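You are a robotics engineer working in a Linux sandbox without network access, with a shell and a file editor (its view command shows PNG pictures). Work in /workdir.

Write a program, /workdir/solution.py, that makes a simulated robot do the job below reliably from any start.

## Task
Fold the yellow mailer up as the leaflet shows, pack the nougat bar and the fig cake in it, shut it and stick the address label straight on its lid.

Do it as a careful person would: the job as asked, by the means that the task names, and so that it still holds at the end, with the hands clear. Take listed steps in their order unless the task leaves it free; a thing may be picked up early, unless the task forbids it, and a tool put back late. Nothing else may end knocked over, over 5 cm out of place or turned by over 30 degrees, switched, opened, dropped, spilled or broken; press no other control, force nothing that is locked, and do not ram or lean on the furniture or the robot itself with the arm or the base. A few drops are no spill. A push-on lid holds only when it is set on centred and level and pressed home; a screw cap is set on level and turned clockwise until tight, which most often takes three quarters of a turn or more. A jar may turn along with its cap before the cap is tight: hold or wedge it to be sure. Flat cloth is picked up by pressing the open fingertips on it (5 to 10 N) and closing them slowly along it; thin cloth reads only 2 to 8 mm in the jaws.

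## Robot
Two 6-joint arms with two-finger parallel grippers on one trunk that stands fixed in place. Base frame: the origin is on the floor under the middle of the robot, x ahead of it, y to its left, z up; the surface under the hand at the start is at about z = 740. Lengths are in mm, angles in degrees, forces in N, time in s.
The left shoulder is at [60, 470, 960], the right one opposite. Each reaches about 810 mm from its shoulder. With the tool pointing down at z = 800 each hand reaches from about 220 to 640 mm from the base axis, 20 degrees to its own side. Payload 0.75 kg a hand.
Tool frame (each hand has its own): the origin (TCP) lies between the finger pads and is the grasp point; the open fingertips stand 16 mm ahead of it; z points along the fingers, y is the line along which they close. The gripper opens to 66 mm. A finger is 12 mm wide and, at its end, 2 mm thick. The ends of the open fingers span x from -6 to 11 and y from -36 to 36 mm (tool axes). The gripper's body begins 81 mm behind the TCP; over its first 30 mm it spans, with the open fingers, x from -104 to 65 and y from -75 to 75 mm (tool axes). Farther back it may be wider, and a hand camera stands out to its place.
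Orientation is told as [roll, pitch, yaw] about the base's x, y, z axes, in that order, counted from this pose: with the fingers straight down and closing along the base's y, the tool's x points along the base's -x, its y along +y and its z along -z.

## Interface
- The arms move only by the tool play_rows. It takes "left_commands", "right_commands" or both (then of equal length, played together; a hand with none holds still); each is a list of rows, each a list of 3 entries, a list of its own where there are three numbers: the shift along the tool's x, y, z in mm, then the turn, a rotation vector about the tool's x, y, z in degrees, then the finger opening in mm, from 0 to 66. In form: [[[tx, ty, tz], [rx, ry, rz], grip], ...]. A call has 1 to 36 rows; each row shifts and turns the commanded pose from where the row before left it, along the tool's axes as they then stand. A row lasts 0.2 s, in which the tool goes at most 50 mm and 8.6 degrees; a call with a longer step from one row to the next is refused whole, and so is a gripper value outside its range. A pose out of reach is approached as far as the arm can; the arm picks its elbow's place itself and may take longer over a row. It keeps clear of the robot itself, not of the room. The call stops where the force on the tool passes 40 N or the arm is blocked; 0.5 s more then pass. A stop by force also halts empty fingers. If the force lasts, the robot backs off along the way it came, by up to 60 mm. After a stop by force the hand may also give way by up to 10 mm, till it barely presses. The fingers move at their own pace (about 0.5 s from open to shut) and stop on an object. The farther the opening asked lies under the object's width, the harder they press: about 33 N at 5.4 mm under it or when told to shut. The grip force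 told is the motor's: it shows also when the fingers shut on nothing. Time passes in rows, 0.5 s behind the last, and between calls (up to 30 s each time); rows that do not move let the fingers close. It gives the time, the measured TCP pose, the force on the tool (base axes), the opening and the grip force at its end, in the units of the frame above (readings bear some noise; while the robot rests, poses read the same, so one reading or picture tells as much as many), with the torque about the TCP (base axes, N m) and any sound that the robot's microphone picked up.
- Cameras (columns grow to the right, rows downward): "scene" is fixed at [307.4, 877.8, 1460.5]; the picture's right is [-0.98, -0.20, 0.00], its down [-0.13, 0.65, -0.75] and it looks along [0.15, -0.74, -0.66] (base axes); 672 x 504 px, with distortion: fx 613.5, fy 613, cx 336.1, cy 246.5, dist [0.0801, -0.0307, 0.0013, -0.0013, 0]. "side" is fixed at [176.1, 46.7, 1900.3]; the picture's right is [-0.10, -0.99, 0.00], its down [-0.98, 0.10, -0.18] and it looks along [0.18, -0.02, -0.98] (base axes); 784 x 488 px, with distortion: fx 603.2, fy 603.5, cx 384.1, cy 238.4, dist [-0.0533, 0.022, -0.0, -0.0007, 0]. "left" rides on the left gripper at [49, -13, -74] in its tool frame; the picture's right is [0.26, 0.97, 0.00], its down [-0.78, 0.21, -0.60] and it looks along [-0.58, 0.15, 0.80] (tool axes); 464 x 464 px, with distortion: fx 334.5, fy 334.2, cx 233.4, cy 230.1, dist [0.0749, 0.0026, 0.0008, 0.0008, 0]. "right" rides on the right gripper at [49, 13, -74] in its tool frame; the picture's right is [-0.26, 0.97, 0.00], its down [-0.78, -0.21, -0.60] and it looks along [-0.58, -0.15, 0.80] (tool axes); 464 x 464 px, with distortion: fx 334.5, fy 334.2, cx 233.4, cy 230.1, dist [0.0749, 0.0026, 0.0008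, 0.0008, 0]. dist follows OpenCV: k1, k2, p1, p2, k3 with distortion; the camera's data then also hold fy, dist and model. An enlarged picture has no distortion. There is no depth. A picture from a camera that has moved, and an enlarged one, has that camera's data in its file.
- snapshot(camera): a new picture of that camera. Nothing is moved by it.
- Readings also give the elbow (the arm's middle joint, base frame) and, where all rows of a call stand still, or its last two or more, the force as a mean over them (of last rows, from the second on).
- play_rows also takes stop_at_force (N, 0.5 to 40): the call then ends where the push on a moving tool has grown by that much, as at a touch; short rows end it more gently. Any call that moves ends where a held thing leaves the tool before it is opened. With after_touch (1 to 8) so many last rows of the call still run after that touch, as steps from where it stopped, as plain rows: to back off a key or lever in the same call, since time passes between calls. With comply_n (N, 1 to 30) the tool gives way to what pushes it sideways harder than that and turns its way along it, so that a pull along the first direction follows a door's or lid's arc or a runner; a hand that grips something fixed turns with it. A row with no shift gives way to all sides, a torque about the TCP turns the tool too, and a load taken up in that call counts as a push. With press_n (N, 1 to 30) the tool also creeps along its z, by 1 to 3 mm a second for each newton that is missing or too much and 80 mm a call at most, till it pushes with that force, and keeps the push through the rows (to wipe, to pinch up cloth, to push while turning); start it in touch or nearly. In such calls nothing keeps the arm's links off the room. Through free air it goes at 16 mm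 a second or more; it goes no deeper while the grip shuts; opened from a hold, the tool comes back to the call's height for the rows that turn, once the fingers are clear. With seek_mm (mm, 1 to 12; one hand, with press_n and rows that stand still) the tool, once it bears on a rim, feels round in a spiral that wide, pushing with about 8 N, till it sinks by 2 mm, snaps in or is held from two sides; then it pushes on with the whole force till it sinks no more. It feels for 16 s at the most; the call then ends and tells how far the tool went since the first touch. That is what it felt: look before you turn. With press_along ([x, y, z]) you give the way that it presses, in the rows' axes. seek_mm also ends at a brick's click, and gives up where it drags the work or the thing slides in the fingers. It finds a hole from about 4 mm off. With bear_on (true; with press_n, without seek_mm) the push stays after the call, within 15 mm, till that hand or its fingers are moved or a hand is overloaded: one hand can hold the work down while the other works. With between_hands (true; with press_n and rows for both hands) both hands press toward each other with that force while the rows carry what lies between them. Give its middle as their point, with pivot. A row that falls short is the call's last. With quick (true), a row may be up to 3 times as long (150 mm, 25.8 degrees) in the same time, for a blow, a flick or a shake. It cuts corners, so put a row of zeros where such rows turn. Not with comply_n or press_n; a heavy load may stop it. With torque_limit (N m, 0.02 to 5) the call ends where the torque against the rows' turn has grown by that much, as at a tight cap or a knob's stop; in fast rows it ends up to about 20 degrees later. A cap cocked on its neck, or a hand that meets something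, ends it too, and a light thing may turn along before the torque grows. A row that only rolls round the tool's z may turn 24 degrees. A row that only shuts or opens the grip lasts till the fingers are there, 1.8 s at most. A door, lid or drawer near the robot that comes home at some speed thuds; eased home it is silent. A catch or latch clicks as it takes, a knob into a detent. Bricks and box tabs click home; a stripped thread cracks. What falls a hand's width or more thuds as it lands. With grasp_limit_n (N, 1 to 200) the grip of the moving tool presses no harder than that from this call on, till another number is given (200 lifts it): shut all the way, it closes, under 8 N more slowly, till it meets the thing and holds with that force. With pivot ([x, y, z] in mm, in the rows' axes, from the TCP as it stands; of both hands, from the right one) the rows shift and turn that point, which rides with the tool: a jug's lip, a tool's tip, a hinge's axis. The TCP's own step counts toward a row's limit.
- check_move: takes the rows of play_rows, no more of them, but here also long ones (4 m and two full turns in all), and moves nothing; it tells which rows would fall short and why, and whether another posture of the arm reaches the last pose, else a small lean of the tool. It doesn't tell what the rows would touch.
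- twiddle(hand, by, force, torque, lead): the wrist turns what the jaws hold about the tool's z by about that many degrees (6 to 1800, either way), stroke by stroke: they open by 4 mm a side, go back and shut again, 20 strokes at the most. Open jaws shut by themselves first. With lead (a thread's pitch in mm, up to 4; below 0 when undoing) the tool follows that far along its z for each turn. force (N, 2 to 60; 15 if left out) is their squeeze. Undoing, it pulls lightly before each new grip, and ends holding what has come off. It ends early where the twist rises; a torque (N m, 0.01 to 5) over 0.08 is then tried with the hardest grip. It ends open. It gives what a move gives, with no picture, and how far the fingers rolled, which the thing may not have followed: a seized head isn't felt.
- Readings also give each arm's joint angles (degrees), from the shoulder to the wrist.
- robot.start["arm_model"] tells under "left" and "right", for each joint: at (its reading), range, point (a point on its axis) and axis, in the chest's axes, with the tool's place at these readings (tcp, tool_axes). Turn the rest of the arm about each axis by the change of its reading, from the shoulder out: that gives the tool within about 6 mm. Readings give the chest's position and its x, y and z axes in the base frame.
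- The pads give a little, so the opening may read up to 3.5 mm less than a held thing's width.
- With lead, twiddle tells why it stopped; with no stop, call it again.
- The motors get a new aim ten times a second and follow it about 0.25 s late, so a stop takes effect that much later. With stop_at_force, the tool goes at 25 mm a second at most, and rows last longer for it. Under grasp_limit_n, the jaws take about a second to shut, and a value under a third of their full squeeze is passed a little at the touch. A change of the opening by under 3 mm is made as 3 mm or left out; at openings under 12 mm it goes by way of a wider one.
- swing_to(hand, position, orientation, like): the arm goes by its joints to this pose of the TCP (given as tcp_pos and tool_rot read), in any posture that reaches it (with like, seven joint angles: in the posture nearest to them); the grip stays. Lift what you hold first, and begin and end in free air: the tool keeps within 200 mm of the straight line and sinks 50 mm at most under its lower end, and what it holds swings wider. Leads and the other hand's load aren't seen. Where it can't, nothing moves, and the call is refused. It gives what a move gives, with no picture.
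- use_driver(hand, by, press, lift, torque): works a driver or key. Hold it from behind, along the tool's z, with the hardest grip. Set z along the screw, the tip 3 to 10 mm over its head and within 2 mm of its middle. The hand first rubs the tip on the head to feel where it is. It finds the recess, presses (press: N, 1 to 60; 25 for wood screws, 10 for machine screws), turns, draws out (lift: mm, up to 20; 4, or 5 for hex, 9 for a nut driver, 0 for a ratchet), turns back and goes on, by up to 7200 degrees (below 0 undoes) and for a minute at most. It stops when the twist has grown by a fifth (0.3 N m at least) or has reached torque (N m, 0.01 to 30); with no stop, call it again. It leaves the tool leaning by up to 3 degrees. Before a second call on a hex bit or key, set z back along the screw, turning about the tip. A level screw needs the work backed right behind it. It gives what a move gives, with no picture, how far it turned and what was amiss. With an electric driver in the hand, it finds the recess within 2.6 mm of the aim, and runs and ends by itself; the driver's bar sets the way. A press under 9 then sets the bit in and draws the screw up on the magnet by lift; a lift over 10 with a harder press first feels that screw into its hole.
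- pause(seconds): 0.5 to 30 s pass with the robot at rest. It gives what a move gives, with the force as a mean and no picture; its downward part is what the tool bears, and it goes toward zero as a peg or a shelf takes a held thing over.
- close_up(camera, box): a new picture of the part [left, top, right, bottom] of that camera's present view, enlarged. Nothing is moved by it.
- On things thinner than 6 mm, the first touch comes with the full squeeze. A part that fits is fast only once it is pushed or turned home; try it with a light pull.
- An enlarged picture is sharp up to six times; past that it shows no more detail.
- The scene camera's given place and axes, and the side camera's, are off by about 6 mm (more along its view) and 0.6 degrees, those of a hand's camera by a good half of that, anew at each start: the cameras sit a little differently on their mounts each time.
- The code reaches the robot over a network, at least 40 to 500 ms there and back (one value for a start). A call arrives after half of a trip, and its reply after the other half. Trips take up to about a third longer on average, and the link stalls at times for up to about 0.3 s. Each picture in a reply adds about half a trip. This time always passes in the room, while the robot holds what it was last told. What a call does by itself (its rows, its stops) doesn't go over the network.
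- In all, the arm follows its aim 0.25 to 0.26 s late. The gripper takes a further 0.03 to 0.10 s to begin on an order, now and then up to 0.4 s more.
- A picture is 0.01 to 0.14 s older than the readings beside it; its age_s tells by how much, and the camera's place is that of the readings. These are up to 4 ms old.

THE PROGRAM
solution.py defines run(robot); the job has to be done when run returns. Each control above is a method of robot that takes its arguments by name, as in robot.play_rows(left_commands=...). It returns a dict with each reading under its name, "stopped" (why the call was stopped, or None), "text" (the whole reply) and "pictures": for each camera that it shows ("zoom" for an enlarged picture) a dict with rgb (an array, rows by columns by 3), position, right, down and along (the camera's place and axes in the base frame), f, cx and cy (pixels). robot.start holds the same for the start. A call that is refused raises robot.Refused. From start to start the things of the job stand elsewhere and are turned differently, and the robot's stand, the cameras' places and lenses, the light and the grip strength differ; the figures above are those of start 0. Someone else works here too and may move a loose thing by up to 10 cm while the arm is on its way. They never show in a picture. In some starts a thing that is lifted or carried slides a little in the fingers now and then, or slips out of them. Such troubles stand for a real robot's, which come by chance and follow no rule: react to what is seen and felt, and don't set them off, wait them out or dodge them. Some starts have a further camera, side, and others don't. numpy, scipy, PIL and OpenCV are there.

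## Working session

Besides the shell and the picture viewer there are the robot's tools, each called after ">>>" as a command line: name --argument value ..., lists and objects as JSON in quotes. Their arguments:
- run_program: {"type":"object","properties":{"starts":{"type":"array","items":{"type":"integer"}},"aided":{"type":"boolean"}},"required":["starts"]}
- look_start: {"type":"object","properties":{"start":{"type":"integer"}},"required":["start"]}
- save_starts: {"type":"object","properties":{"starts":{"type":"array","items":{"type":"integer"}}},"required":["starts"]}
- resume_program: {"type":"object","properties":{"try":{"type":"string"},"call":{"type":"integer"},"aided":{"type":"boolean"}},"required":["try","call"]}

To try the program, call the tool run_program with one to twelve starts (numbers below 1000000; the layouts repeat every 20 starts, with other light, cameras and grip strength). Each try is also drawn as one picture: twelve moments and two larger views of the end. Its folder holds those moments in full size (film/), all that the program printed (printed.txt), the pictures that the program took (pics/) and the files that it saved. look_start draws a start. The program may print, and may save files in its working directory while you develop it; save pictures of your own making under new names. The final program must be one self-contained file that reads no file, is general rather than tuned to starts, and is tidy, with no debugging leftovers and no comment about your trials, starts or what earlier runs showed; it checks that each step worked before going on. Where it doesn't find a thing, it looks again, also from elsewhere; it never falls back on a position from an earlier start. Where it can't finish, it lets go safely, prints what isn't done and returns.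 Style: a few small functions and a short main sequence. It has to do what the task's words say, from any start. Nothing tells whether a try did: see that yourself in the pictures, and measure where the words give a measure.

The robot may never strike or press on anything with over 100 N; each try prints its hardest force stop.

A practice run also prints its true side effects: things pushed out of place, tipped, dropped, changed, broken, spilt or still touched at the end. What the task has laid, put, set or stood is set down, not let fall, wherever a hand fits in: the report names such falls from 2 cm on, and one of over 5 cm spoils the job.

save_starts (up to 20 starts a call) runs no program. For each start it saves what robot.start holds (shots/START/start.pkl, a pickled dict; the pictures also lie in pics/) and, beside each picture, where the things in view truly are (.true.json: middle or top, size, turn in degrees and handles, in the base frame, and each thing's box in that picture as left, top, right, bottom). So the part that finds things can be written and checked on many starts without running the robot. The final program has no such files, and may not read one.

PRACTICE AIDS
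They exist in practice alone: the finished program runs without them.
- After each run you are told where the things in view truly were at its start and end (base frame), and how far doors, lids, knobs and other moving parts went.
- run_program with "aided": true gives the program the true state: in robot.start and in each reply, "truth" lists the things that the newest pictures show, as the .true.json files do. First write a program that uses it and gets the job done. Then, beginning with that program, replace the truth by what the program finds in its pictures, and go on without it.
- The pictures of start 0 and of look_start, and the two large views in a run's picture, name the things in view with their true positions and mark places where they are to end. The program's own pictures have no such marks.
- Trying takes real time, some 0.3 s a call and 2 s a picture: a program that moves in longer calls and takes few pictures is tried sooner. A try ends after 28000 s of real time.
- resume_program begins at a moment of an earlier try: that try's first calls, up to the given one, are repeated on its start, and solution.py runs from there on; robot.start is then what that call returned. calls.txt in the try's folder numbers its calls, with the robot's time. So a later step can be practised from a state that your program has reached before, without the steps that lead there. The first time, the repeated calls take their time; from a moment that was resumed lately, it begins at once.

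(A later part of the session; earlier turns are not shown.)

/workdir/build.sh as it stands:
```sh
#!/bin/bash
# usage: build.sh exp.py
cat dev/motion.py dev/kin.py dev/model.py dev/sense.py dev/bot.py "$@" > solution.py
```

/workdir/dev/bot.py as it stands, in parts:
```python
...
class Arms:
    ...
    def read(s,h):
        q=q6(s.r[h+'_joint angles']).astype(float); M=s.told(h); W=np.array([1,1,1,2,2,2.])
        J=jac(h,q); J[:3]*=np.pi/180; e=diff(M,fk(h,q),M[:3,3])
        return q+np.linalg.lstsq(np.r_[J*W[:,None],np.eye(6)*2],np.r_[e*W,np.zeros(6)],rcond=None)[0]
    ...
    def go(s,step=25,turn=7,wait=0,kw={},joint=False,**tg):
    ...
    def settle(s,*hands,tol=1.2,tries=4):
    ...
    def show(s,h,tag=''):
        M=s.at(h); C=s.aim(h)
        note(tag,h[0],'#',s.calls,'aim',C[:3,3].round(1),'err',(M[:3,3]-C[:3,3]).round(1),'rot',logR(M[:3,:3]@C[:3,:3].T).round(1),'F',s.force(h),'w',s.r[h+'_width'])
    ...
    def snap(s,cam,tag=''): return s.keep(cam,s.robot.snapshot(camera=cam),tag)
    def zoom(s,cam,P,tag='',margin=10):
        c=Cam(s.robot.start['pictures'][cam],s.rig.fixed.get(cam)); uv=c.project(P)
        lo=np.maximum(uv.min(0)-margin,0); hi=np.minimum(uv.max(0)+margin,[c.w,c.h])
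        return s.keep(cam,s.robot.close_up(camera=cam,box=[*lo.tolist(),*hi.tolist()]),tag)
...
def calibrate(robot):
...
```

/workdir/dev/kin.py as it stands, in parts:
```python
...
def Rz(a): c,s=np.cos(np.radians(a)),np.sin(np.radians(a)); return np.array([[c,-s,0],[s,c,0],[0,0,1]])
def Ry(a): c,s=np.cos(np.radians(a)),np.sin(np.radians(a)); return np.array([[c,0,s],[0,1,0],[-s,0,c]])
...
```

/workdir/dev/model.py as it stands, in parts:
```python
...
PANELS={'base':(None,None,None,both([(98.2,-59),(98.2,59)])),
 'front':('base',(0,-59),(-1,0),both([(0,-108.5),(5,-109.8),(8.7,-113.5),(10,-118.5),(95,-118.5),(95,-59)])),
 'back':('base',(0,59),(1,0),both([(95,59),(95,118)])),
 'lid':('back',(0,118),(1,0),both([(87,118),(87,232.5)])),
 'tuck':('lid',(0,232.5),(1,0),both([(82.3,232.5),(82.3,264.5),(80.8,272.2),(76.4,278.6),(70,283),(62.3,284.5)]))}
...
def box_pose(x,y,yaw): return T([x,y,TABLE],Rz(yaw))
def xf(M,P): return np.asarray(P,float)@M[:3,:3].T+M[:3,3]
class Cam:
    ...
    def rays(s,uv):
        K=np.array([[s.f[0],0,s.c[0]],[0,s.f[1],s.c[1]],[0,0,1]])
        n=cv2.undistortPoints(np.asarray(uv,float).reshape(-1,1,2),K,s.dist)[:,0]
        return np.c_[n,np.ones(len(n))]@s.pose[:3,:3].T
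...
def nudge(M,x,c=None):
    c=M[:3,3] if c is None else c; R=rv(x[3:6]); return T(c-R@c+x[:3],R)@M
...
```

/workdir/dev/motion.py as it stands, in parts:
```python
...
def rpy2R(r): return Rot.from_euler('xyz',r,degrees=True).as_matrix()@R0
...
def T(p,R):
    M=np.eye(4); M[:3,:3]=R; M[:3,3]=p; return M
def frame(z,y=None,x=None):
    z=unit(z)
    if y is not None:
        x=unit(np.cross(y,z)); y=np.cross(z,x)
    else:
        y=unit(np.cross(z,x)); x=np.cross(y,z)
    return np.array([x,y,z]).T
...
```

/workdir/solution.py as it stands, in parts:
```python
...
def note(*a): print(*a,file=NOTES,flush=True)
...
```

>>> run_program --starts '[11,15]' --aided true

```text
start 11: the program ran to its end; ended at 121 s after 70 calls; force stops 0; side effects: none; picture: runs/006_start11/film.png
truly, at the start (base frame, mm): yellow mailer middle [333.0, -6.0, 741.0], turned -96.0 degrees; nougat bar middle [501.0, 412.0, 748.0], turned 69.0 degrees; yellow mailer inside top [337.0, -7.0, 743.0], turned -96.0 degrees; fig cake middle [291.0, 330.0, 749.0], turned 147.0 degrees; address label middle [477.0, -396.0, 816.0], turned -68.0 degrees; yellow mailer left inner wall middle [353.0, 186.0, 741.0], turned to 0.0 degrees (shut 90.0, open 0.0); yellow mailer left wall top middle [349.0, 154.0, 741.0], turned to 0.0 degrees (shut 90.0, open 0.0); yellow mailer left outer wall middle [346.0, 121.0, 741.0], turned to -0.0 degrees (shut 90.0, open 0.0); yellow mailer left back ear middle [432.0, 105.0, 741.0], turned to 0.0 degrees (shut 90.0, open 0.0); yellow mailer right outer wall middle [319.0, -134.0, 741.0], turned to -0.0 degrees (shut 90.0, open 0.0); yellow mailer right wall top middle [316.0, -166.0, 741.0], turned to 0.0 degrees (shut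 90.0, open 0.0); yellow mailer right back ear middle [407.0, -136.0, 741.0], turned to 0.0 degrees (shut 90.0, open 0.0); yellow mailer left front ear middle [258.0, 123.0, 741.0], turned to -0.0 degrees (shut 90.0, open 0.0); yellow mailer right inner wall middle [313.0, -198.0, 741.0], turned to 0.0 degrees (shut 90.0, open 0.0); yellow mailer right front ear middle [233.0, -118.0, 741.0], turned to -0.0 degrees (shut 90.0, open 0.0); yellow mailer back wall middle [421.0, -16.0, 741.0], turned to -0.0 degrees (shut 90.0, open 0.0)
truly, at the end (base frame, mm): yellow mailer middle [322.0, -5.0, 742.0], turned -96.0 degrees; nougat bar middle [501.0, 412.0, 748.0], turned 69.0 degrees; yellow mailer inside top [326.0, -6.0, 743.0], turned -96.0 degrees; fig cake middle [291.0, 330.0, 749.0], turned 147.0 degrees; address label middle [477.0, -396.0, 816.0], turned -68.0 degrees; label feeder middle [530.0, -375.0, 777.0], turned -68.0 degrees; yellow mailer right inner wall middle [301.0, -197.0, 742.0], turned to -0.0 degrees (shut 90.0, open 0.0); yellow mailer left inner wall middle [343.0, 187.0, 742.0], turned to 0.0 degrees (shut 90.0, open 0.0); yellow mailer right wall top middle [304.0, -165.0, 742.0], turned to -0.0 degrees (shut 90.0, open 0.0); yellow mailer left wall top middle [340.0, 154.0, 742.0], turned to 0.0 degrees (shut 90.0, open 0.0); yellow mailer right outer wall middle [308.0, -133.0, 742.0], turned to 0.0 degrees (shut 90.0, open 0.0); yellow mailer right back ear middle [396.0, -135.0, 742.0], turned to 0.0 degrees (shut 90.0, open 0.0); yellow mailer left outer wall middle [336.0, 122.0, 742.0], turned to 0.0 degrees (shut 90.0, open 0.0); yellow mailer left front ear middle [249.0, 124.0, 742.0], turned to 0.0 degrees (shut 90.0, open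 0.0); yellow mailer right front ear middle [222.0, -116.0, 742.0], turned to 0.0 degrees (shut 90.0, open 0.0); yellow mailer right lid wing middle [486.0, -133.0, 742.0], turned to 0.0 degrees (shut 90.0, open 0.0)
truly, parts that move: yellow mailer left inner wall turns from 90 (shut) to 0 (open) degrees: 0 at the start, 0 to 0 on the way, 0 at the end; yellow mailer left wall top turns from 90 (shut) to 0 (open) degrees: 0 at the start, 0 to 0 on the way, 0 at the end; yellow mailer left outer wall turns from 90 (shut) to 0 (open) degrees: -0 at the start, -0 to -0 on the way, 0 at the end; yellow mailer left back ear turns from 90 (shut) to 0 (open) degrees: 0 at the start, 0 to 0 on the way, 0 at the end; yellow mailer right outer wall turns from 90 (shut) to 0 (open) degrees: -0 at the start, -0 to -0 on the way, 0 at the end; yellow mailer right wall top turns from 90 (shut) to 0 (open) degrees: 0 at the start, 0 to 0 on the way, -0 at the end; yellow mailer right back ear turns from 90 (shut) to 0 (open) degrees: 0 at the start, 0 to 0 on the way, 0 at the end; yellow mailer left front ear turns from 90 (shut) to 0 (open) degrees: -0 at the start, -0 to -0 on the way, 0 at the end

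start 15: the program crashed; ended at 15 s after 7 calls; force stops 0; side effects: none; picture: runs/006_start15/film.png
truly, at the start (base frame, mm): yellow mailer middle [328.0, 93.0, 741.0], turned -89.0 degrees; nougat bar middle [535.0, 417.0, 748.0], turned -134.0 degrees; yellow mailer inside top [332.0, 93.0, 743.0], turned -89.0 degrees; fig cake middle [511.0, 614.0, 749.0], turned 117.0 degrees; address label middle [383.0, -261.0, 816.0], turned -93.0 degrees; yellow mailer right outer wall middle [331.0, -35.0, 741.0], turned to -0.0 degrees (shut 90.0, open 0.0); yellow mailer right front ear middle [244.0, -30.0, 741.0], turned to -0.0 degrees (shut 90.0, open 0.0); yellow mailer left inner wall middle [324.0, 286.0, 741.0], turned to 0.0 degrees (shut 90.0, open 0.0); yellow mailer right wall top middle [332.0, -68.0, 741.0], turned to 0.0 degrees (shut 90.0, open 0.0); yellow mailer left wall top middle [325.0, 254.0, 741.0], turned to 0.0 degrees (shut 90.0, open 0.0); yellow mailer front wall middle [240.0, 91.0, 741.0], turned to -0.0 degrees (shut 90.0, open 0.0); yellow mailer right inner wall middle [332.0, -100.0, 741.0], turned to 0.0 degrees (shut 90.0, open 0.0); yellow mailer left outer wall middle [326.0, 221.0, 741.0], turned to -0.0 degrees (shut 90.0, open 0.0); yellow mailer right back ear middle [418.0, -26.0, 741.0], turned to 0.0 degrees (shut 90.0, open 0.0); yellow mailer left back ear middle [413.0, 216.0, 741.0], turned to 0.0 degrees (shut 90.0, open 0.0); yellow mailer back wall middle [417.0, 95.0, 741.0], turned to -0.0 degrees (shut 90.0, open 0.0)
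truly, at the end (base frame, mm): yellow mailer middle [328.0, 93.0, 741.0], turned -89.0 degrees; nougat bar middle [535.0, 417.0, 748.0], turned -134.0 degrees; yellow mailer inside top [332.0, 93.0, 743.0], turned -89.0 degrees; fig cake middle [511.0, 614.0, 749.0], turned 117.0 degrees; address label middle [383.0, -261.0, 816.0], turned -93.0 degrees; yellow mailer left lid wing middle [503.0, 205.0, 741.0], turned to 0.0 degrees (shut 90.0, open 0.0); yellow mailer left back ear middle [413.0, 216.0, 741.0], turned to 0.0 degrees (shut 90.0, open 0.0); yellow mailer lid middle [504.0, 97.0, 741.0], turned to -0.0 degrees (shut 90.0, open 0.0); yellow mailer back wall middle [417.0, 95.0, 741.0], turned to -0.0 degrees (shut 90.0, open 0.0); yellow mailer left outer wall middle [326.0, 221.0, 741.0], turned to -0.0 degrees (shut 90.0, open 0.0); yellow mailer tuck flap middle [587.0, 98.0, 741.0], turned to -0.0 degrees (shut 90.0, open 0.0); yellow mailer left wall top middle [325.0, 254.0, 741.0], turned to 0.0 degrees (shut 90.0, open 0.0); yellow mailer left inner wall middle [324.0, 286.0, 741.0], turned to 0.0 degrees (shut 90.0, open 0.0); label feeder middle [441.0, -264.0, 777.0], turned -93.0 degrees; yellow mailer right lid wing middle [507.0, -12.0, 741.0], turned to 0.0 degrees (shut 90.0, open 0.0); yellow mailer left front ear middle [239.0, 212.0, 741.0], turned to -0.0 degrees (shut 90.0, open 0.0)
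truly, parts that move: yellow mailer right outer wall turns from 90 (shut) to 0 (open) degrees: -0 at the start, -0 to -0 on the way, -0 at the end; yellow mailer right front ear turns from 90 (shut) to 0 (open) degrees: -0 at the start, -0 to -0 on the way, -0 at the end; yellow mailer left inner wall turns from 90 (shut) to 0 (open) degrees: 0 at the start, 0 to 0 on the way, 0 at the end; yellow mailer right wall top turns from 90 (shut) to 0 (open) degrees: 0 at the start, 0 to 0 on the way, 0 at the end; yellow mailer left wall top turns from 90 (shut) to 0 (open) degrees: 0 at the start, 0 to 0 on the way, 0 at the end; yellow mailer front wall turns from 90 (shut) to 0 (open) degrees: -0 at the start, -0 to -0 on the way, -0 at the end; yellow mailer right inner wall turns from 90 (shut) to 0 (open) degrees: 0 at the start, 0 to 0 on the way, 0 at the end; yellow mailer left outer wall turns from 90 (shut) to 0 (open) degrees: -0 at the start, -0 to -0 on the way, -0 at the end
Traceback (most recent call last):
  File "solution.py", line 421, in run
    rig,a=calibrate(robot)
          ~~~~~~~~~^^^^^^^
  File "solution.py", line 413, in calibrate
    a.go(joint=True,step=40,wait=1,**{h:T(p,R)}); a.show(h);
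    ~~~~^^^^^^^^^^^^^^^^^^^^^^^^^^^^^^^^^^^^^^^^
  File "solution.py", line 360, in go
    return s.run(Q,wait,**kw)
           ~~~~~^^^^^^^^^^^^^
  File "solution.py", line 331, in run
    if (q<QLO).any() or (q>QHI).any(): raise Fail('joint limit %s %s'%(h,q.round()))
                                       ^^^^^^^^^^^^^^^^^^^^^^^^^^^^^^^^^^^^^^^^^^^^^
<run_path>.Fail: joint limit left [ 27.  12. 114.  38.  28. 177.]
```

```bash
cd /workdir; cat runs/006_start11/notes.txt
```

```text
scene 224 266 0.265819431801659 [ -0.2  -6.4 -11.4   0.1  -0.1  -0.1] [0.1 0.2 0.2 0.  0.  0. ]
side 275 297 0.1953968391755505 [ 3.6 -5.6 -4.9  0.1 -0.2  0.2] [0.1 0.1 0.6 0.2 0.1 0. ]
 l # 4 aim [334.8 149.5 970. ] err [ 1.5 -3.7  0.3] rot [-0.1 -0.5  0.2] F [-7.   9.1 -3.4] w 66.0
   [ 49.4  13.8  89.2   0.   77.  -38.6] 161 170 [ -2.  -18.   -4.   -3.9   2.1  -3.7] [0.4 0.3 0.3 0.1 0.1 0. ]
 l # 6 aim [489.8  99.5 933. ] err [ 0.8 -1.2 -1.7] rot [-0.  -0.1 -0.1] F [-12.7   9.8  -2.7] w 66.0
   [  39.7   39.    55.9    3.2   75.6 -118.9] 161 162 [ -3.3 -14.2  -2.9  -3.7   1.   -4.4] [0.2 0.3 0.3 0.1 0.  0. ]
 l # 8 aim [456.4  92.9 902.1] err [-1.2 -0.5 -0.4] rot [-0.1 -0.2 -0.2] F [ 9.5 -8.3 -2.3] w 66.0
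   [  40.3   22.2   96.6   17.    30.5 -153.5] 135 137 [-0.  -1.2  1.1  0.1 -0.3  0.1] [0.3 0.2 0.3 0.1 0.1 0. ]
 l # 10 aim [520.   94.1 834.2] err [ 0.1 -0.5 -1.6] rot [-0.1  0.3 -0.3] F [-16.2   7.7   1.9] w 66.0
   [  28.7   52.1   56.    32.8   70.6 -157.1] 128 131 [-0.8 -1.4  2.2 -0.3 -0.3  0. ] [0.3 0.2 0.3 0.  0.  0. ]
 l # 12 aim [302.2  11.4 930.8] err [ 1.3  0.3 -1.6] rot [ 0.6 -0.5  0. ] F [ 1.2 -1.4 -4.4] w 66.0
   [ 62.3  49.7  36.2  -3.1 110.3  19.2] 127 135 [2.1 3.3 2.  0.1 0.4 0.3] [0.2 0.6 0.2 0.1 0.  0.1]
 l # 14 aim [ 269.9 -114.1  859. ] err [ 0.7  0.4 -6.3] rot [ 0.6 -0.6 -0.2] F [ 1.  -4.5  2.5] w 66.0
   [ 82.5  57.5  42.7 -44.8  76.5 163.2] 132 136 [5.9 2.4 1.5 0.4 0.1 0.3] [0.4 0.6 0.3 0.1 0.1 0.1]
 l # 16 aim [ 280.  -102.3  947.6] err [-0.5  0.2 -6.7] rot [ 0.8 -0.3 -0.2] F [ 0.1 -0.5 -5.8] w 66.0
   [ 70.5  47.   38.1  -7.3  81.5 117.4] 152 163 [ 3.1  3.7  1.3 -0.1  0.   0.1] [0.2 0.4 0.2 0.1 0.  0. ]
 l # 18 aim [371.6 -52.7 906.6] err [ 0.7  1.3 -5.6] rot [0.3 0.4 0. ] F [  9.  -14.1  -1.5] w 66.0
   [ 59.9  34.1  73.3  -5.3  43.9 157.3] 58 62 [ 1.1  2.   0.2  0.  -0.3  0.1] [0.4 0.8 0.4 0.2 0.1 0. ]
 r # 21 aim [ 334.8 -190.   970. ] err [-0.3  1.8  0.5] rot [ 0.5 -0.3 -0.1] F [-6.3 -7.5 -2.6] w 66.0
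   [ 45.5   8.3  96.8   0.   74.8 -42.5] 200 209 [-1.1 -6.4 -3.3  0.4 -2.5  1.2] [0.3 0.2 0.2 0.  0.1 0. ]
 r # 23 aim [ 489.8 -140.   933. ] err [ 0.7  0.5 -1.8] rot [ 0.4  0.2 -0.2] F [-12.3  -8.1  -1.3] w 66.0
   [  36.2   33.    66.5    3.9   71.3 -122.8] 148 156 [ 3.1 -5.8 -1.6 -0.5 -2.2  1.2] [0.2 0.2 0.2 0.1 0.  0. ]
 r # 25 aim [ 456.4 -133.4  902.1] err [0.1 1.2 1. ] rot [ 0.4  0.1 -0. ] F [10.1  6.9 -1.8] w 66.0
   [  35.3   20.5   99.9   27.9   31.  -166.5] 145 148 [ 1.3  0.   0.1 -0.1  0.3 -0. ] [0.3 0.2 0.2 0.1 0.1 0. ]
 r # 27 aim [ 520.  -134.6  834.2] err [-0.8  1.6 -1.4] rot [ 0.5  0.5 -0.2] F [-14.3  -5.8   1.4] w 66.0
   [  24.5   50.6   59.8   38.9   71.2 -166.1] 138 141 [ 0.  -1.1 -1.1 -0.3  0.2 -0.1] [0.3 0.1 0.3 0.  0.  0. ]
 r # 29 aim [302.2 -51.9 930.8] err [1.4 2.4 0.3] rot [-0.2 -0.3 -0.1] F [ 0.7 -1.6 -5.9] w 66.0
   [ 59.3  41.1  53.    2.1 102.6  12.1] 146 163 [-2.4  1.3  0.5 -0.4 -0.1 -0.1] [0.2 0.4 0.2 0.1 0.1 0. ]
 r # 31 aim [280.  101.9 859. ] err [ 1.4  3.9 -1.3] rot [ 0.1 -0.3 -0. ] F [ -2.2 -17.8   2.3] w 66.0
   [ 80.2  56.7  45.1 -39.2  74.5 158.5] 152 156 [-2.6  0.6 -1.8 -0.1  0.1 -0. ] [0.2 0.2 0.3 0.  0.  0. ]
 r # 33 aim [280.   61.9 947.6] err [ 0.3  1.8 -2.8] rot [-0.  -0.2  0.2] F [ 6.7 18.7  1.7] w 66.0
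   [ 67.9  38.   55.4  -1.   73.6 111.2] 152 164 [-2.7  0.5  0.7 -0.   0.1 -0.1] [0.2 0.4 0.3 0.1 0.  0. ]
 r # 35 aim [371.6  12.3 906.6] err [ 0.7 -0.1 -2.6] rot [-0.  -0.  -0.1] F [ 6.7 10.8 -3.1] w 66.0
   [ 56.5  30.   81.3   2.7  40.5 148.6] 92 96 [-0.2  1.5  0.6 -0.1  0.4 -0.1] [0.2 0.3 0.1 0.1 0.1 0. ]
blank [336.4  -8.3 264. ] 36.0566157804424 {'left': array([-1.1, -0.1, -0.4,  4.2, -0.7, -5.9, -0. ,  0. ,  0. , -0. , -0.1,  0. ,  0.2,  1.6, -2.2, -0.2,  0. ,  0. , -4.9,  1.8,  4.6,  0. , -0.2,  0.1]), 'right': array([ 0.6, -0.1,  0.1, -1.6, -1.5, -0.2,  0. ,  0. , -0. ,  0.1, -0.1,  0. , -1.3,  0.2, -2.5, -0.1, -0.1, -0. ,  3.3,  2.4,  0.6,  0.1, -0.2, -0. ])}
a l # 38 aim [340.6  31.5 810. ] err [ 1.   1.  -0.4] rot [-0.1 -0.1 -0.2] F [-5.9 10.7  1.5] w 66.0
settled l # 39 aim [340.6  31.5 810. ] err [-0.1 -0.7 -0.4] rot [ 0.1 -0.   0.4] F [-8.2 12.6  1.3] w 66.0
b l # 48 aim [340.6  31.5 781. ] err [-1.6  1.1 -2.1] rot [ 0.3 -0.1  0.1] F [ 2.  -2.   4.2] w 0.0
settled l # 52 aim [340.6  31.5 781. ] err [-0.6  1.1 -0.9] rot [ 0.4 -0.1 -0.1] F [ 0.5  0.5 -5.7] w 0.0
touch l # 53 aim [340.6  31.5 750. ] err [ 1.2 -3.4  7.1] rot [-0.6 -0.6 -0.3] F [-8.1 14.6 14. ] w 0.0
a r # 56 aim [332.2 -48.1 810. ] err [-0.4  1.  -0.1] rot [ 0.2 -0.2  0.2] F [ -6.1 -10.4   2.4] w 66.0
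settled r # 56 aim [332.2 -48.1 810. ] err [-0.4  1.  -0.1] rot [ 0.2 -0.2  0.2] F [ -6.1 -10.4   2.4] w 66.0
b r # 65 aim [332.2 -48.1 781. ] err [-1.4  1.2 -1. ] rot [-0.1  0.  -0.2] F [1.7 1.8 2.2] w 0.0
settled r # 67 aim [332.2 -48.1 781. ] err [-0.  -0.  -0.8] rot [-0.2  0.1  0.3] F [-1.1 -0.8 -6. ] w 0.0
touch r # 68 aim [332.2 -48.1 750. ] err [2.5 2.8 8.1] rot [ 0.6 -0.5  0.2] F [ -9.  -11.4  13.8] w 0.0
```

```bash
cd /workdir; cat > dev/harness.py <<'EOF'
class Tape:
    """development only: records calls, and replays an earlier try's replies up to a call"""
    def __init__(s,robot,resume):
        s.robot=robot; s.Refused=robot.Refused; s.tape=[]; s.old=[]; s.start=robot.start
        if resume:
            s.start,old=pickle.load(open('/workdir/runs/%s/tape.pkl'%resume[0],'rb')); s.old=old[:resume[1]]
    def __getattr__(s,name):
        def call(**k):
            i=len(s.tape)
            if i<len(s.old):
                assert s.old[i][0]==name,(i,name,s.old[i][0]); r=s.old[i][2]
            else:
                try: r=getattr(s.robot,name)(**k)
                except s.robot.Refused as e: note('REFUSED',e); raise
            s.tape.append((name,k,r)); return dict(r)
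        return call
def run(robot):
    t=Tape(robot,RESUME)
    try: main(t)
    except Fail as e: print('FAIL',e); note('FAIL',e)
    finally: pickle.dump((t.start,t.tape),open('tape.pkl','wb'))
SHORT={'left inner wall':'innerL','right inner wall':'innerR','left wall top':'topL','right wall top':'topR','left outer wall':'outerL','right outer wall':'outerR','left back ear':'bearL','right back ear':'bearR','left front ear':'fearL','right front ear':'fearR','front wall':'front','back wall':'back','lid':'lid','tuck flap':'tuck','left lid wing':'wingL','right lid wing':'wingR'}
def truth(r):
    t=r.get('truth') or []; ang={SHORT[x['name'][14:]]:x['now'] for x in t if 'now' in x}
    m=[x for x in t if x['name']=='yellow mailer']
    return (m[0]['centre'],m[0]['yaw'],m[0]['tilt']) if m else None,ang
def tr(a,tag=''):
    p,ang=truth(a.r); note(tag,'#',a.calls,'t',a.r['time'],p,' '.join('%s=%.0f'%(k,ang[k]) for k in PANELS if k in ang and abs(ang[k])>.6),[l for l in a.r['text'].split('\n') if 'sound' in l or 'click' in l])
EOF
cat > build.sh <<'EOF'
#!/bin/bash
# usage: build.sh exp.py [try call]
cat dev/motion.py dev/kin.py dev/model.py dev/sense.py dev/bot.py dev/harness.py $1 > solution.py
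if [ -n "$2" ]; then echo "RESUME=('$2',$3)" >> solution.py; else echo "RESUME=None" >> solution.py; fi
python3 -m py_compile solution.py
EOF
cat > tmp/t.py <<'EOF'
exec(''.join(open(f'dev/{n}.py').read() for n in ('motion','kin','model','sense','bot')))
st,log,rg=pickle.load(open('runs/006_start11/log.pkl','rb'))
for l in log:
    if l['tag']!='finger' or l['r'][l['cam']+'_width']<30: continue
    h=l['cam']; c=Cam(l['pic']); M=T(l['r'][h+'_tcp_pos'],rpy2R(l['r'][h+'_tool_rot'])); w=l['r'][h+'_width']
    c.pose=nudge(np.linalg.inv(M)@c.told,rg['arm'][h][18:24])
    g=cv2.GaussianBlur(c.rgb,(0,0),.7).astype(float); m=(g[...,:2].max(-1)<.55*np.percentile(g[...,0],70)).astype('uint8')
    for k in sorted(cv2.findContours(m,cv2.RETR_EXTERNAL,cv2.CHAIN_APPROX_NONE)[0],key=cv2.contourArea)[-2:]:
        q=cv2.approxPolyDP(k,2,True)[:,0].astype(float); q=q[(q[:,0]>3)&(q[:,0]<460)&(q[:,1]<260)]
        d=c.rays(q); o=c.pose[:3,3]; s=1 if q[:,0].mean()>232 else -1
        print(h,w,s,[(o+e*(s*w/2-o[1])/e[1]).round(1).tolist() for e in d],[(o+e*(16-o[2])/e[2]).round(1).tolist() for e in d])
EOF
python3 tmp/t.py
```

```text
left 66.0 -1 [[6.7, -33.0, 17.1], [-3.7, -33.0, 17.4]] [[7.1, -32.7, 16.0], [-2.9, -32.6, 16.0]]
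left 66.0 1 [[8.1, 33.0, 13.0], [-1.5, 33.0, 12.6], [9.8, 33.0, 9.4]] [[6.8, 34.5, 16.0], [-3.3, 34.8, 16.0], [7.0, 36.6, 16.0]]
left 40.1 1 [[9.3, 20.1, 10.2], [-0.4, 20.0, 9.3], [26.1, 20.0, -40.6], [26.4, 20.1, -40.5], [26.9, 20.0, -40.4], [25.7, 20.0, -39.6], [12.6, 20.1, 1.7]] [[6.8, 22.2, 16.0], [-4.1, 22.5, 16.0], [-7.1, 76.8, 16.0], [-5.9, 76.3, 16.0], [-4.3, 76.2, 16.0], [-6.5, 74.0, 16.0], [6.5, 26.0, 16.0]]
left 40.1 -1 [[6.2, -20.0, 18.4], [-7.7, -20.0, 23.2], [1.2, -20.0, 25.6]] [[7.2, -19.8, 16.0], [-3.7, -19.3, 16.0], [5.4, -19.0, 16.0]]
right 66.0 -1 [[47.0, -33.0, 49.8], [47.2, -33.0, 46.4], [42.0, -33.0, 14.5], [40.0, -33.0, 15.8], [39.5, -33.0, 17.6], [43.8, -33.0, 52.6]] [[48.5, -20.0, 16.0], [48.5, -21.0, 16.0], [41.8, -33.8, 16.0], [40.0, -33.1, 16.0], [39.7, -32.2, 16.0], [46.3, -19.3, 16.0]]
right 66.0 -1 [[164.4, -33.0, -301.9], [191.5, -33.0, -303.4], [-1.6, -33.0, 12.9], [-0.4, -33.0, 15.1], [9.0, -33.0, 14.4]] [[8.3, 33.1, 16.0], [-2.0, 33.0, 16.0], [-3.6, -34.7, 16.0], [-1.0, -33.5, 16.0], [8.2, -33.8, 16.0]]
right 40.1 -1 [[49.4, -20.0, 15.3], [45.4, -20.0, -9.1], [43.5, -20.0, -8.0], [46.7, -20.0, 17.2]] [[49.4, -20.3, 16.0], [42.7, -33.6, 16.0], [40.2, -32.9, 16.0], [46.8, -19.6, 16.0]]
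right 40.1 1 [[20.4, 20.0, -9.0], [12.5, 20.0, 7.2], [0.9, 20.0, 9.6], [60.3, 20.0, -86.7], [58.9, 20.0, -86.6]] [[8.0, 22.0, 16.0], [8.1, 20.6, 16.0], [-3.1, 20.4, 16.0], [-1.2, -20.0, 16.0], [8.1, -20.3, 16.0]]
```

```bash
cd /workdir; cat > exp/e2.py <<'EOF'
TIP=np.array([2.5,0,16.])
def tip(B,p,R,y=0):
    R=B[:3,:3]@R; return T(xf(B,p)-R@(TIP+[0,y,0]),R)
def lean(tilt,az,roll=0):
    """in the box's axes: fingers lean by tilt toward azimuth az; roll 0: closing line in the leaning plane"""
    return Rz(az)@Ry(-tilt)@frame([0,0,-1],y=[1,0,0])@Rz(roll)
def main(robot):
    rig,a=calibrate(robot); B=box_pose(*rig.blank); a.snap('side')
    Rl=lean(25,0,180); Rr=lean(25,180,0)
    a.go(joint=True,step=40,left=(tip(B,[-60,0,60],Rl),0),right=(tip(B,[232,0,110],Rr),0)); note(a.q)
    a.go(left=tip(B,[-60,0,12],Rl),right=tip(B,[232,0,12],Rr)); a.settle('left','right')
    a.go(step=6,left=tip(B,[-60,0,-8],Rl),right=tip(B,[232,0,-3],Rr)); a.show('left'); a.show('right'); tr(a,'down')
    box=xf(B,[[60,-100,0],[260,100,100],[60,100,100],[260,-100,0]])
    a.go(step=4,right=tip(B,[216,0,-1],Rr)); a.show('right'); tr(a,'push'); a.zoom('scene',box); a.snap('side')
    for th in (3,6,10,20,30):
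        r=118; a.go(step=4,right=tip(B,[98+r*np.cos(np.radians(th)),0,r*np.sin(np.radians(th))],Rr)); a.show('right'); tr(a,th)
    a.zoom('scene',box); a.snap('side')
EOF
./build.sh exp/e2.py
```

```text
(no output)
```

>>> run_program --starts '[11]' --aided true

```text
start 11: the program ran to its end; ended at 96 s after 55 calls; force stops 1, the hardest at 40 N; side effects: none; picture: runs/007_start11/film.png
truly, at the start (base frame, mm): yellow mailer middle [333.0, -6.0, 741.0], turned -96.0 degrees; nougat bar middle [501.0, 412.0, 748.0], turned 69.0 degrees; yellow mailer inside top [337.0, -7.0, 743.0], turned -96.0 degrees; fig cake middle [291.0, 330.0, 749.0], turned 147.0 degrees; address label middle [477.0, -396.0, 816.0], turned -68.0 degrees; yellow mailer left inner wall middle [353.0, 186.0, 741.0], turned to 0.0 degrees (shut 90.0, open 0.0); yellow mailer left wall top middle [349.0, 154.0, 741.0], turned to 0.0 degrees (shut 90.0, open 0.0); yellow mailer left outer wall middle [346.0, 121.0, 741.0], turned to -0.0 degrees (shut 90.0, open 0.0); yellow mailer left back ear middle [432.0, 105.0, 741.0], turned to 0.0 degrees (shut 90.0, open 0.0); yellow mailer right outer wall middle [319.0, -134.0, 741.0], turned to -0.0 degrees (shut 90.0, open 0.0); yellow mailer right wall top middle [316.0, -166.0, 741.0], turned to 0.0 degrees (shut 90.0, open 0.0); yellow mailer right back ear middle [407.0, -136.0, 741.0], turned to 0.0 degrees (shut 90.0, open 0.0); yellow mailer left front ear middle [258.0, 123.0, 741.0], turned to -0.0 degrees (shut 90.0, open 0.0); yellow mailer right inner wall middle [313.0, -198.0, 741.0], turned to 0.0 degrees (shut 90.0, open 0.0); yellow mailer right front ear middle [233.0, -118.0, 741.0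], turned to -0.0 degrees (shut 90.0, open 0.0); yellow mailer back wall middle [421.0, -16.0, 741.0], turned to -0.0 degrees (shut 90.0, open 0.0)
truly, at the end (base frame, mm): yellow mailer middle [337.0, -7.0, 741.0], turned -96.0 degrees; nougat bar middle [501.0, 412.0, 748.0], turned 69.0 degrees; yellow mailer inside top [341.0, -8.0, 743.0], turned -96.0 degrees; fig cake middle [291.0, 330.0, 749.0], turned 147.0 degrees; address label middle [477.0, -396.0, 816.0], turned -68.0 degrees; yellow mailer left outer wall middle [351.0, 120.0, 742.0], turned to 0.0 degrees (shut 90.0, open 0.0); yellow mailer right inner wall middle [317.0, -199.0, 742.0], turned to 0.1 degrees (shut 90.0, open 0.0); yellow mailer right wall top middle [320.0, -167.0, 742.0], turned to 0.1 degrees (shut 90.0, open 0.0); yellow mailer left wall top middle [354.0, 153.0, 742.0], turned to -0.0 degrees (shut 90.0, open 0.0); yellow mailer left back ear middle [437.0, 104.0, 742.0], turned to 0.0 degrees (shut 90.0, open 0.0); yellow mailer left front ear middle [263.0, 122.0, 742.0], turned to 0.0 degrees (shut 90.0, open 0.0); yellow mailer back wall middle [425.0, -17.0, 742.0], turned to 0.0 degrees (shut 90.0, open 0.0); yellow mailer right outer wall middle [324.0, -135.0, 742.0], turned to 0.1 degrees (shut 90.0, open 0.0); yellow mailer front wall middle [250.0, 2.0, 742.0], turned to 0.0 degrees (shut 90.0, open 0.0); yellow mailer left inner wall middle [358.0, 185.0, 742.0], turned to -0.0 degrees (shut 90.0, open 0.0); yellow mailer right front ear middle [238.0, -119.0, 742.0], turned to 0.0 degrees (shut 90.0, open 0.0)
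truly, parts that move: yellow mailer left inner wall turns from 90 (shut) to 0 (open) degrees: 0 at the start, 0 to 0 on the way, -0 at the end; yellow mailer left wall top turns from 90 (shut) to 0 (open) degrees: 0 at the start, 0 to 0 on the way, -0 at the end; yellow mailer left outer wall turns from 90 (shut) to 0 (open) degrees: -0 at the start, -0 to -0 on the way, 0 at the end; yellow mailer left back ear turns from 90 (shut) to 0 (open) degrees: 0 at the start, 0 to 0 on the way, 0 at the end; yellow mailer right outer wall turns from 90 (shut) to 0 (open) degrees: -0 at the start, -0 to 0.1 on the way, 0.1 at the end; yellow mailer right wall top turns from 90 (shut) to 0 (open) degrees: 0 at the start, 0 to 0.1 on the way, 0.1 at the end; yellow mailer right back ear turns from 90 (shut) to 0 (open) degrees: 0 at the start, 0 to 0 on the way, 0 at the end; yellow mailer left front ear turns from 90 (shut) to 0 (open) degrees: -0 at the start, -0 to -0 on the way, 0 at the end
STOP 46 stopped in row 4 (right hand): the force on the tool passed its limit at 40 N (the readings are from after the stop); the commanded pose is now the measured one []
```

```bash
cd /workdir; d=$(ls -d runs/* | tail -1); sed -n '/^blank/,$p' $d/notes.txt | cut -c1-220; ls $d/pics | grep zoom.png
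```

```text
blank [336.7  -8.4 264. ] 35.998285606889326 {'left': array([-1.1, -0. , -0.4,  4.2, -0.8, -5.9,  0. ,  0. , -0. ,  0. , -0.1,  0. ,  0.1,  1.8, -1.3, -0.2,  0.1,  0. , -4.8,  1.8,  5.4,  0. , -0.2,  0.1]), 'right': arra
{'left': array([49.4, 31.6, 97.3, 25.9, 38.9, 26.3]), 'right': array([ 28.8,   1.9, 132.6,  37.7,  37.5,   7.9])}
 l # 45 aim [346.2  57.7 746.5] err [ 2.7 -3.9  9.5] rot [-0.7 -0.5  0. ] F [-7.2 10.  16.2] w 0.0
 r # 45 aim [ 314.2 -246.1  751.5] err [-1.2  0.4  2.1] rot [0.  0.  0.1] F [-10.8  -8.3  17.2] w 0.0
down # 45 t 86.5 ([336.0, -11.0, 741.0], -96.0, 0)  []
 r # 46 aim [ 314.8 -241.   754.3] err [0. 0. 0.] rot [0. 0. 0.] F [ 2.2  1.8 -1.2] w 0.0
push # 46 t 87.8 ([337.0, -7.0, 741.0], -96.0, 0)  []
 r # 49 aim [ 315.9 -230.   760.7] err [ 2.3 -2.   1.4] rot [-0.2 -0.6  0.1] F [ 0.7  0.7 -5.9] w 0.0
3 # 49 t 89.9 ([337.0, -7.0, 741.0], -96.0, 0)  []
 r # 50 aim [ 315.9 -229.6  766.8] err [ 0.8 -0.6  1.8] rot [ 0.1 -0.3  0.1] F [ 0.1 -0.5 -6.5] w 0.0
6 # 50 t 91.0 ([337.0, -7.0, 741.0], -96.0, 0)  []
 r # 51 aim [ 316.  -228.4  775. ] err [ 1.  -1.5  1.9] rot [ 0.1 -0.3  0.1] F [-0.5  0.  -7.5] w 0.0
10 # 51 t 92.2 ([337.0, -7.0, 741.0], -96.0, 0)  []
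 r # 52 aim [ 316.6 -223.1  794.9] err [ 0. -2.  1.] rot [ 0.1 -0.2  0. ] F [-0.9  0.7 -6.4] w 0.0
20 # 52 t 94.2 ([337.0, -7.0, 741.0], -96.0, 0)  []
 r # 53 aim [ 317.5 -214.5  813.5] err [ 0.5 -2.5  1.4] rot [ 0.1 -0.2  0.2] F [-0.5 -1.1 -7. ] w 0.0
30 # 53 t 96.0 ([337.0, -7.0, 741.0], -96.0, 0)  []
003_zoom.png
004_zoom.png
060_zoom.png
068_zoom.png
```

```bash
cd /workdir; python3 - <<'EOF'
s=open('exp/e2.py').read()
i=s.index('def main')
open('dev/task.py','w').write(s[:i])
EOF
sed -i 's#dev/bot.py dev/harness.py#dev/bot.py dev/harness.py dev/task.py#' build.sh
cat > exp/e2.py <<'EOF'
def main(robot):
    rig,a=calibrate(robot); B=box_pose(*rig.blank); a.snap('side')
    Rl=lean(25,0,180); Rr=lean(25,180,0)
    a.go(joint=True,step=40,left=(tip(B,[-60,0,60],Rl),0),right=(tip(B,[228,0,110],Rr),0)); note(a.q)
    a.go(left=tip(B,[-60,0,12],Rl),right=tip(B,[228,0,12],Rr)); a.settle('left','right')
    a.go(step=6,left=tip(B,[-60,0,-4],Rl),right=tip(B,[228,0,-1],Rr)); a.show('left'); a.show('right'); tr(a,'down')
    box=xf(B,[[60,-100,0],[260,100,100],[60,100,100],[260,-100,0]])
    a.go(step=4,left=tip(B,[-51,0,-4],Rl)); a.show('left'); a.show('right'); tr(a,'push'); a.zoom('scene',box); a.snap('side')
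    pol=lambda r,th:[102+r*np.cos(np.radians(th)),0,r*np.sin(np.radians(th))]
    for th in (3,6,10,20,30):
        a.go(step=4,right=tip(B,pol(121-th/3,th),Rr)); a.show('right'); tr(a,th)
    a.zoom('scene',box); a.snap('side')
EOF
./build.sh exp/e2.py 007_start11 37; sed -n 35,39p runs/007_start11/calls.txt
cat > last.sh <<'EOF'
#!/bin/bash
d=$(ls -d runs/* | tail -1); echo $d; sed -n "/${1:-^blank}/,\$p" $d/notes.txt | tail -n +2 | cut -c1-230
EOF
chmod +x last.sh
```

```text
35 67.2 s play_rows
36 67.3 s snapshot
37 75.0 s play_rows
38 75.9 s snapshot
39 80.2 s play_rows
```

>>> resume_program --try "007_start11" --call 37 --aided true

```text
start 11: the program ran to its end; ended at 98 s after 18 calls; force stops 0; side effects: sweets box is still touched; picture: runs/008_start11/film.png
truly, at the start (base frame, mm): yellow mailer middle [333.0, -6.0, 741.0], turned -96.0 degrees; nougat bar middle [501.0, 412.0, 748.0], turned 69.0 degrees; yellow mailer inside top [337.0, -7.0, 743.0], turned -96.0 degrees; fig cake middle [291.0, 330.0, 749.0], turned 147.0 degrees; address label middle [477.0, -396.0, 816.0], turned -68.0 degrees; yellow mailer left inner wall middle [353.0, 186.0, 741.0], turned to 0.0 degrees (shut 90.0, open 0.0); yellow mailer left wall top middle [349.0, 154.0, 741.0], turned to 0.0 degrees (shut 90.0, open 0.0); yellow mailer left outer wall middle [346.0, 121.0, 741.0], turned to -0.0 degrees (shut 90.0, open 0.0); yellow mailer left back ear middle [432.0, 105.0, 741.0], turned to 0.0 degrees (shut 90.0, open 0.0); yellow mailer right outer wall middle [319.0, -134.0, 741.0], turned to -0.0 degrees (shut 90.0, open 0.0); yellow mailer right wall top middle [316.0, -166.0, 741.0], turned to 0.0 degrees (shut 90.0,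 open 0.0); yellow mailer right back ear middle [407.0, -136.0, 741.0], turned to 0.0 degrees (shut 90.0, open 0.0); yellow mailer left front ear middle [258.0, 123.0, 741.0], turned to -0.0 degrees (shut 90.0, open 0.0); yellow mailer right inner wall middle [313.0, -198.0, 741.0], turned to 0.0 degrees (shut 90.0, open 0.0); yellow mailer right front ear middle [233.0, -118.0, 741.0], turned to -0.0 degrees (shut 90.0, open 0.0); yellow mailer back wall middle [421.0, -16.0, 741.0], turned to -0.0 degrees (shut 90.0, open 0.0)
truly, at the end (base frame, mm): yellow mailer middle [339.0, -12.0, 741.0], turned -95.0 degrees; nougat bar middle [501.0, 412.0, 748.0], turned 69.0 degrees; yellow mailer inside top [343.0, -12.0, 743.0], turned -95.0 degrees; fig cake middle [291.0, 330.0, 749.0], turned 147.0 degrees; address label middle [477.0, -396.0, 816.0], turned -68.0 degrees; yellow mailer left outer wall middle [350.0, 115.0, 742.0], turned to 0.0 degrees (shut 90.0, open 0.0); yellow mailer right inner wall middle [323.0, -204.0, 746.0], turned to 10.9 degrees (shut 90.0, open 0.0); yellow mailer right wall top middle [325.0, -172.0, 742.0], turned to -1.4 degrees (shut 90.0, open 0.0); yellow mailer left wall top middle [352.0, 148.0, 742.0], turned to -0.0 degrees (shut 90.0, open 0.0); yellow mailer left back ear middle [436.0, 101.0, 742.0], turned to 0.0 degrees (shut 90.0, open 0.0); yellow mailer right outer wall middle [328.0, -140.0, 742.0], turned to 0.1 degrees (shut 90.0, open 0.0); yellow mailer back wall middle [427.0, -20.0, 741.0], turned to -0.0 degrees (shut 90.0, open 0.0); yellow mailer left front ear middle [262.0, 116.0, 742.0], turned to 0.0 degrees (shut 90.0, open 0.0); yellow mailer front wall middle [251.0, -5.0, 742.0], turned to 0.0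 degrees (shut 90.0, open 0.0); yellow mailer left inner wall middle [355.0, 180.0, 742.0], turned to -0.0 degrees (shut 90.0, open 0.0); yellow mailer right front ear middle [242.0, -125.0, 742.0], turned to 0.0 degrees (shut 90.0, open 0.0)
truly, parts that move: yellow mailer left inner wall turns from 90 (shut) to 0 (open) degrees: 0 at the start, 0 to 0 on the way, -0 at the end; yellow mailer left wall top turns from 90 (shut) to 0 (open) degrees: 0 at the start, 0 to 0 on the way, -0 at the end; yellow mailer left outer wall turns from 90 (shut) to 0 (open) degrees: -0 at the start, -0 to -0 on the way, 0 at the end; yellow mailer left back ear turns from 90 (shut) to 0 (open) degrees: 0 at the start, 0 to 0 on the way, 0 at the end; yellow mailer right outer wall turns from 90 (shut) to 0 (open) degrees: -0 at the start, -0 to 2 on the way, 0.1 at the end; yellow mailer right wall top turns from 90 (shut) to 0 (open) degrees: 0 at the start, -1.5 to 14.8 on the way, -1.4 at the end; yellow mailer right back ear turns from 90 (shut) to 0 (open) degrees: 0 at the start, 0 to 0 on the way, 0 at the end; yellow mailer left front ear turns from 90 (shut) to 0 (open) degrees: -0 at the start, -0 to -0 on the way, 0 at the end
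```

```bash
cd /workdir; ./last.sh
```

```text
runs/008_start11
{'left': array([49.4, 31.6, 97.3, 25.9, 38.9, 26.3]), 'right': array([ 29.5,   2.3, 132.1,  37.6,  37.4,   8.6])}
 l # 45 aim [346.2  57.7 750.5] err [ 1.7 -1.5  5.7] rot [-0.4 -0.4 -0. ] F [-6.8 10.5 15.3] w 0.0
 r # 45 aim [ 314.6 -242.1  753.5] err [-1.7  1.   0.3] rot [-0.2  0.3 -0. ] F [-7.2 -6.2  8.4] w 0.0
down # 45 t 88.4 ([334.0, -9.0, 742.0], -96.0, 0)  []
 l # 46 aim [345.3  48.8 750.5] err [6.  1.1 5.9] rot [-0.3 -0.6  0.2] F [-7.6 16.6 14. ] w 0.0
 r # 46 aim [ 314.6 -242.1  753.5] err [-1.4  1.   0.3] rot [-0.1  0.2  0.2] F [-6.4 -6.6 10.1] w 0.0
push # 46 t 89.7 ([337.0, -13.0, 741.0], -96.0, 0)  []
 r # 49 aim [ 315.2 -236.   760.8] err [ 2.2 -4.3 -0.9] rot [-0.2 -0.1 -0.1] F [ -2.6 -11.9  -6.5] w 0.0
3 # 49 t 91.3 ([339.0, -12.0, 741.0], -95.0, 0) outerR=2 topR=1 innerR=1 []
 r # 50 aim [ 315.4 -234.5  766.9] err [ 2.6 -3.4  1.8] rot [ 0.2 -0.2 -0.1] F [ -3.  -11.4  -5.6] w 0.0
6 # 50 t 92.3 ([339.0, -12.0, 741.0], -95.0, 0) topR=7 innerR=7 []
 r # 51 aim [ 315.6 -232.1  774.9] err [ 2.6 -3.4  1. ] rot [ 0.1 -0.1 -0.1] F [ -4.1 -12.3  -4.4] w 0.0
10 # 51 t 93.6 ([339.0, -12.0, 741.0], -95.0, 0) topR=10 innerR=11 []
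 r # 52 aim [ 316.5 -223.7  793.6] err [2.8 0.8 4. ] rot [ 0.5 -0.2  0. ] F [-1.4 -6.  -5.5] w 0.0
20 # 52 t 95.4 ([339.0, -12.0, 741.0], -95.0, 0) outerR=1 topR=15 innerR=30 []
 r # 53 aim [ 317.7 -212.4  810. ] err [1.4 2.2 5.3] rot [ 0.8 -0.3 -0. ] F [-0.1 -0.3 -7.6] w 0.0
30 # 53 t 97.1 ([339.0, -12.0, 741.0], -95.0, 0) topR=-2 innerR=11 []
```

```bash
cd /workdir
cat > exp/e3.py <<'EOF'
def main(robot):
    rig,a=calibrate(robot); B=box_pose(*rig.blank); a.snap('side')
    R=lean(0,90,0); g=[0,20,0]
    a.go(joint=True,step=40,left=(tip(B,[0,20,40],R),66)); note(a.q)
    a.go(left=tip(B,[0,20,10],R)); a.settle('left')
    a.go(step=6,left=tip(B,[0,20,-3],R)); a.show('left'); tr(a,'down')
    for p in ([390,20,-96],[390,20,-66],[390,20,-90]):
        B=box_pose(*p); a.go(step=10,turn=4,left=tip(B,[0,20,-3],R)); a.show('left'); tr(a,p)
    a.go(left=tip(B,[0,20,50],R)); tr(a,'up')
    p,_=truth(a.r); B=box_pose(p[0][0]+3,p[0][1]-2,p[1])
    Rl=lean(35,0,90); Rr=lean(25,90,0)
    a.go(joint=True,step=40,left=(tip(B,[-70,0,60],Rl),0),right=(tip(B,[50,-126,110],Rr),0)); note(a.q)
    a.go(left=tip(B,[-70,0,12],Rl),right=tip(B,[50,-126,12],Rr)); a.settle('left','right')
    a.go(step=6,left=tip(B,[-70,0,-4],Rl),right=tip(B,[50,-126,-1],Rr)); a.show('left'); a.show('right'); tr(a,'down')
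    box=xf(B,[[-160,-130,0],[160,100,100],[-160,100,100],[160,-130,0]])
    a.go(step=4,left=tip(B,[-70,-10,-4],Rl)); a.show('left'); a.show('right'); tr(a,'push'); a.zoom('scene',box); a.snap('side')
    pol=lambda r,th:[50,-63-r*np.cos(np.radians(th)),r*np.sin(np.radians(th))]
    for th in (6,12,20,30,45):
        a.go(step=4,right=tip(B,pol(58-th/5,th),Rr)); a.show('right'); tr(a,th)
    a.zoom('scene',box); a.snap('side')
EOF
./build.sh exp/e3.py 007_start11 38
```

```text
(no output)
```

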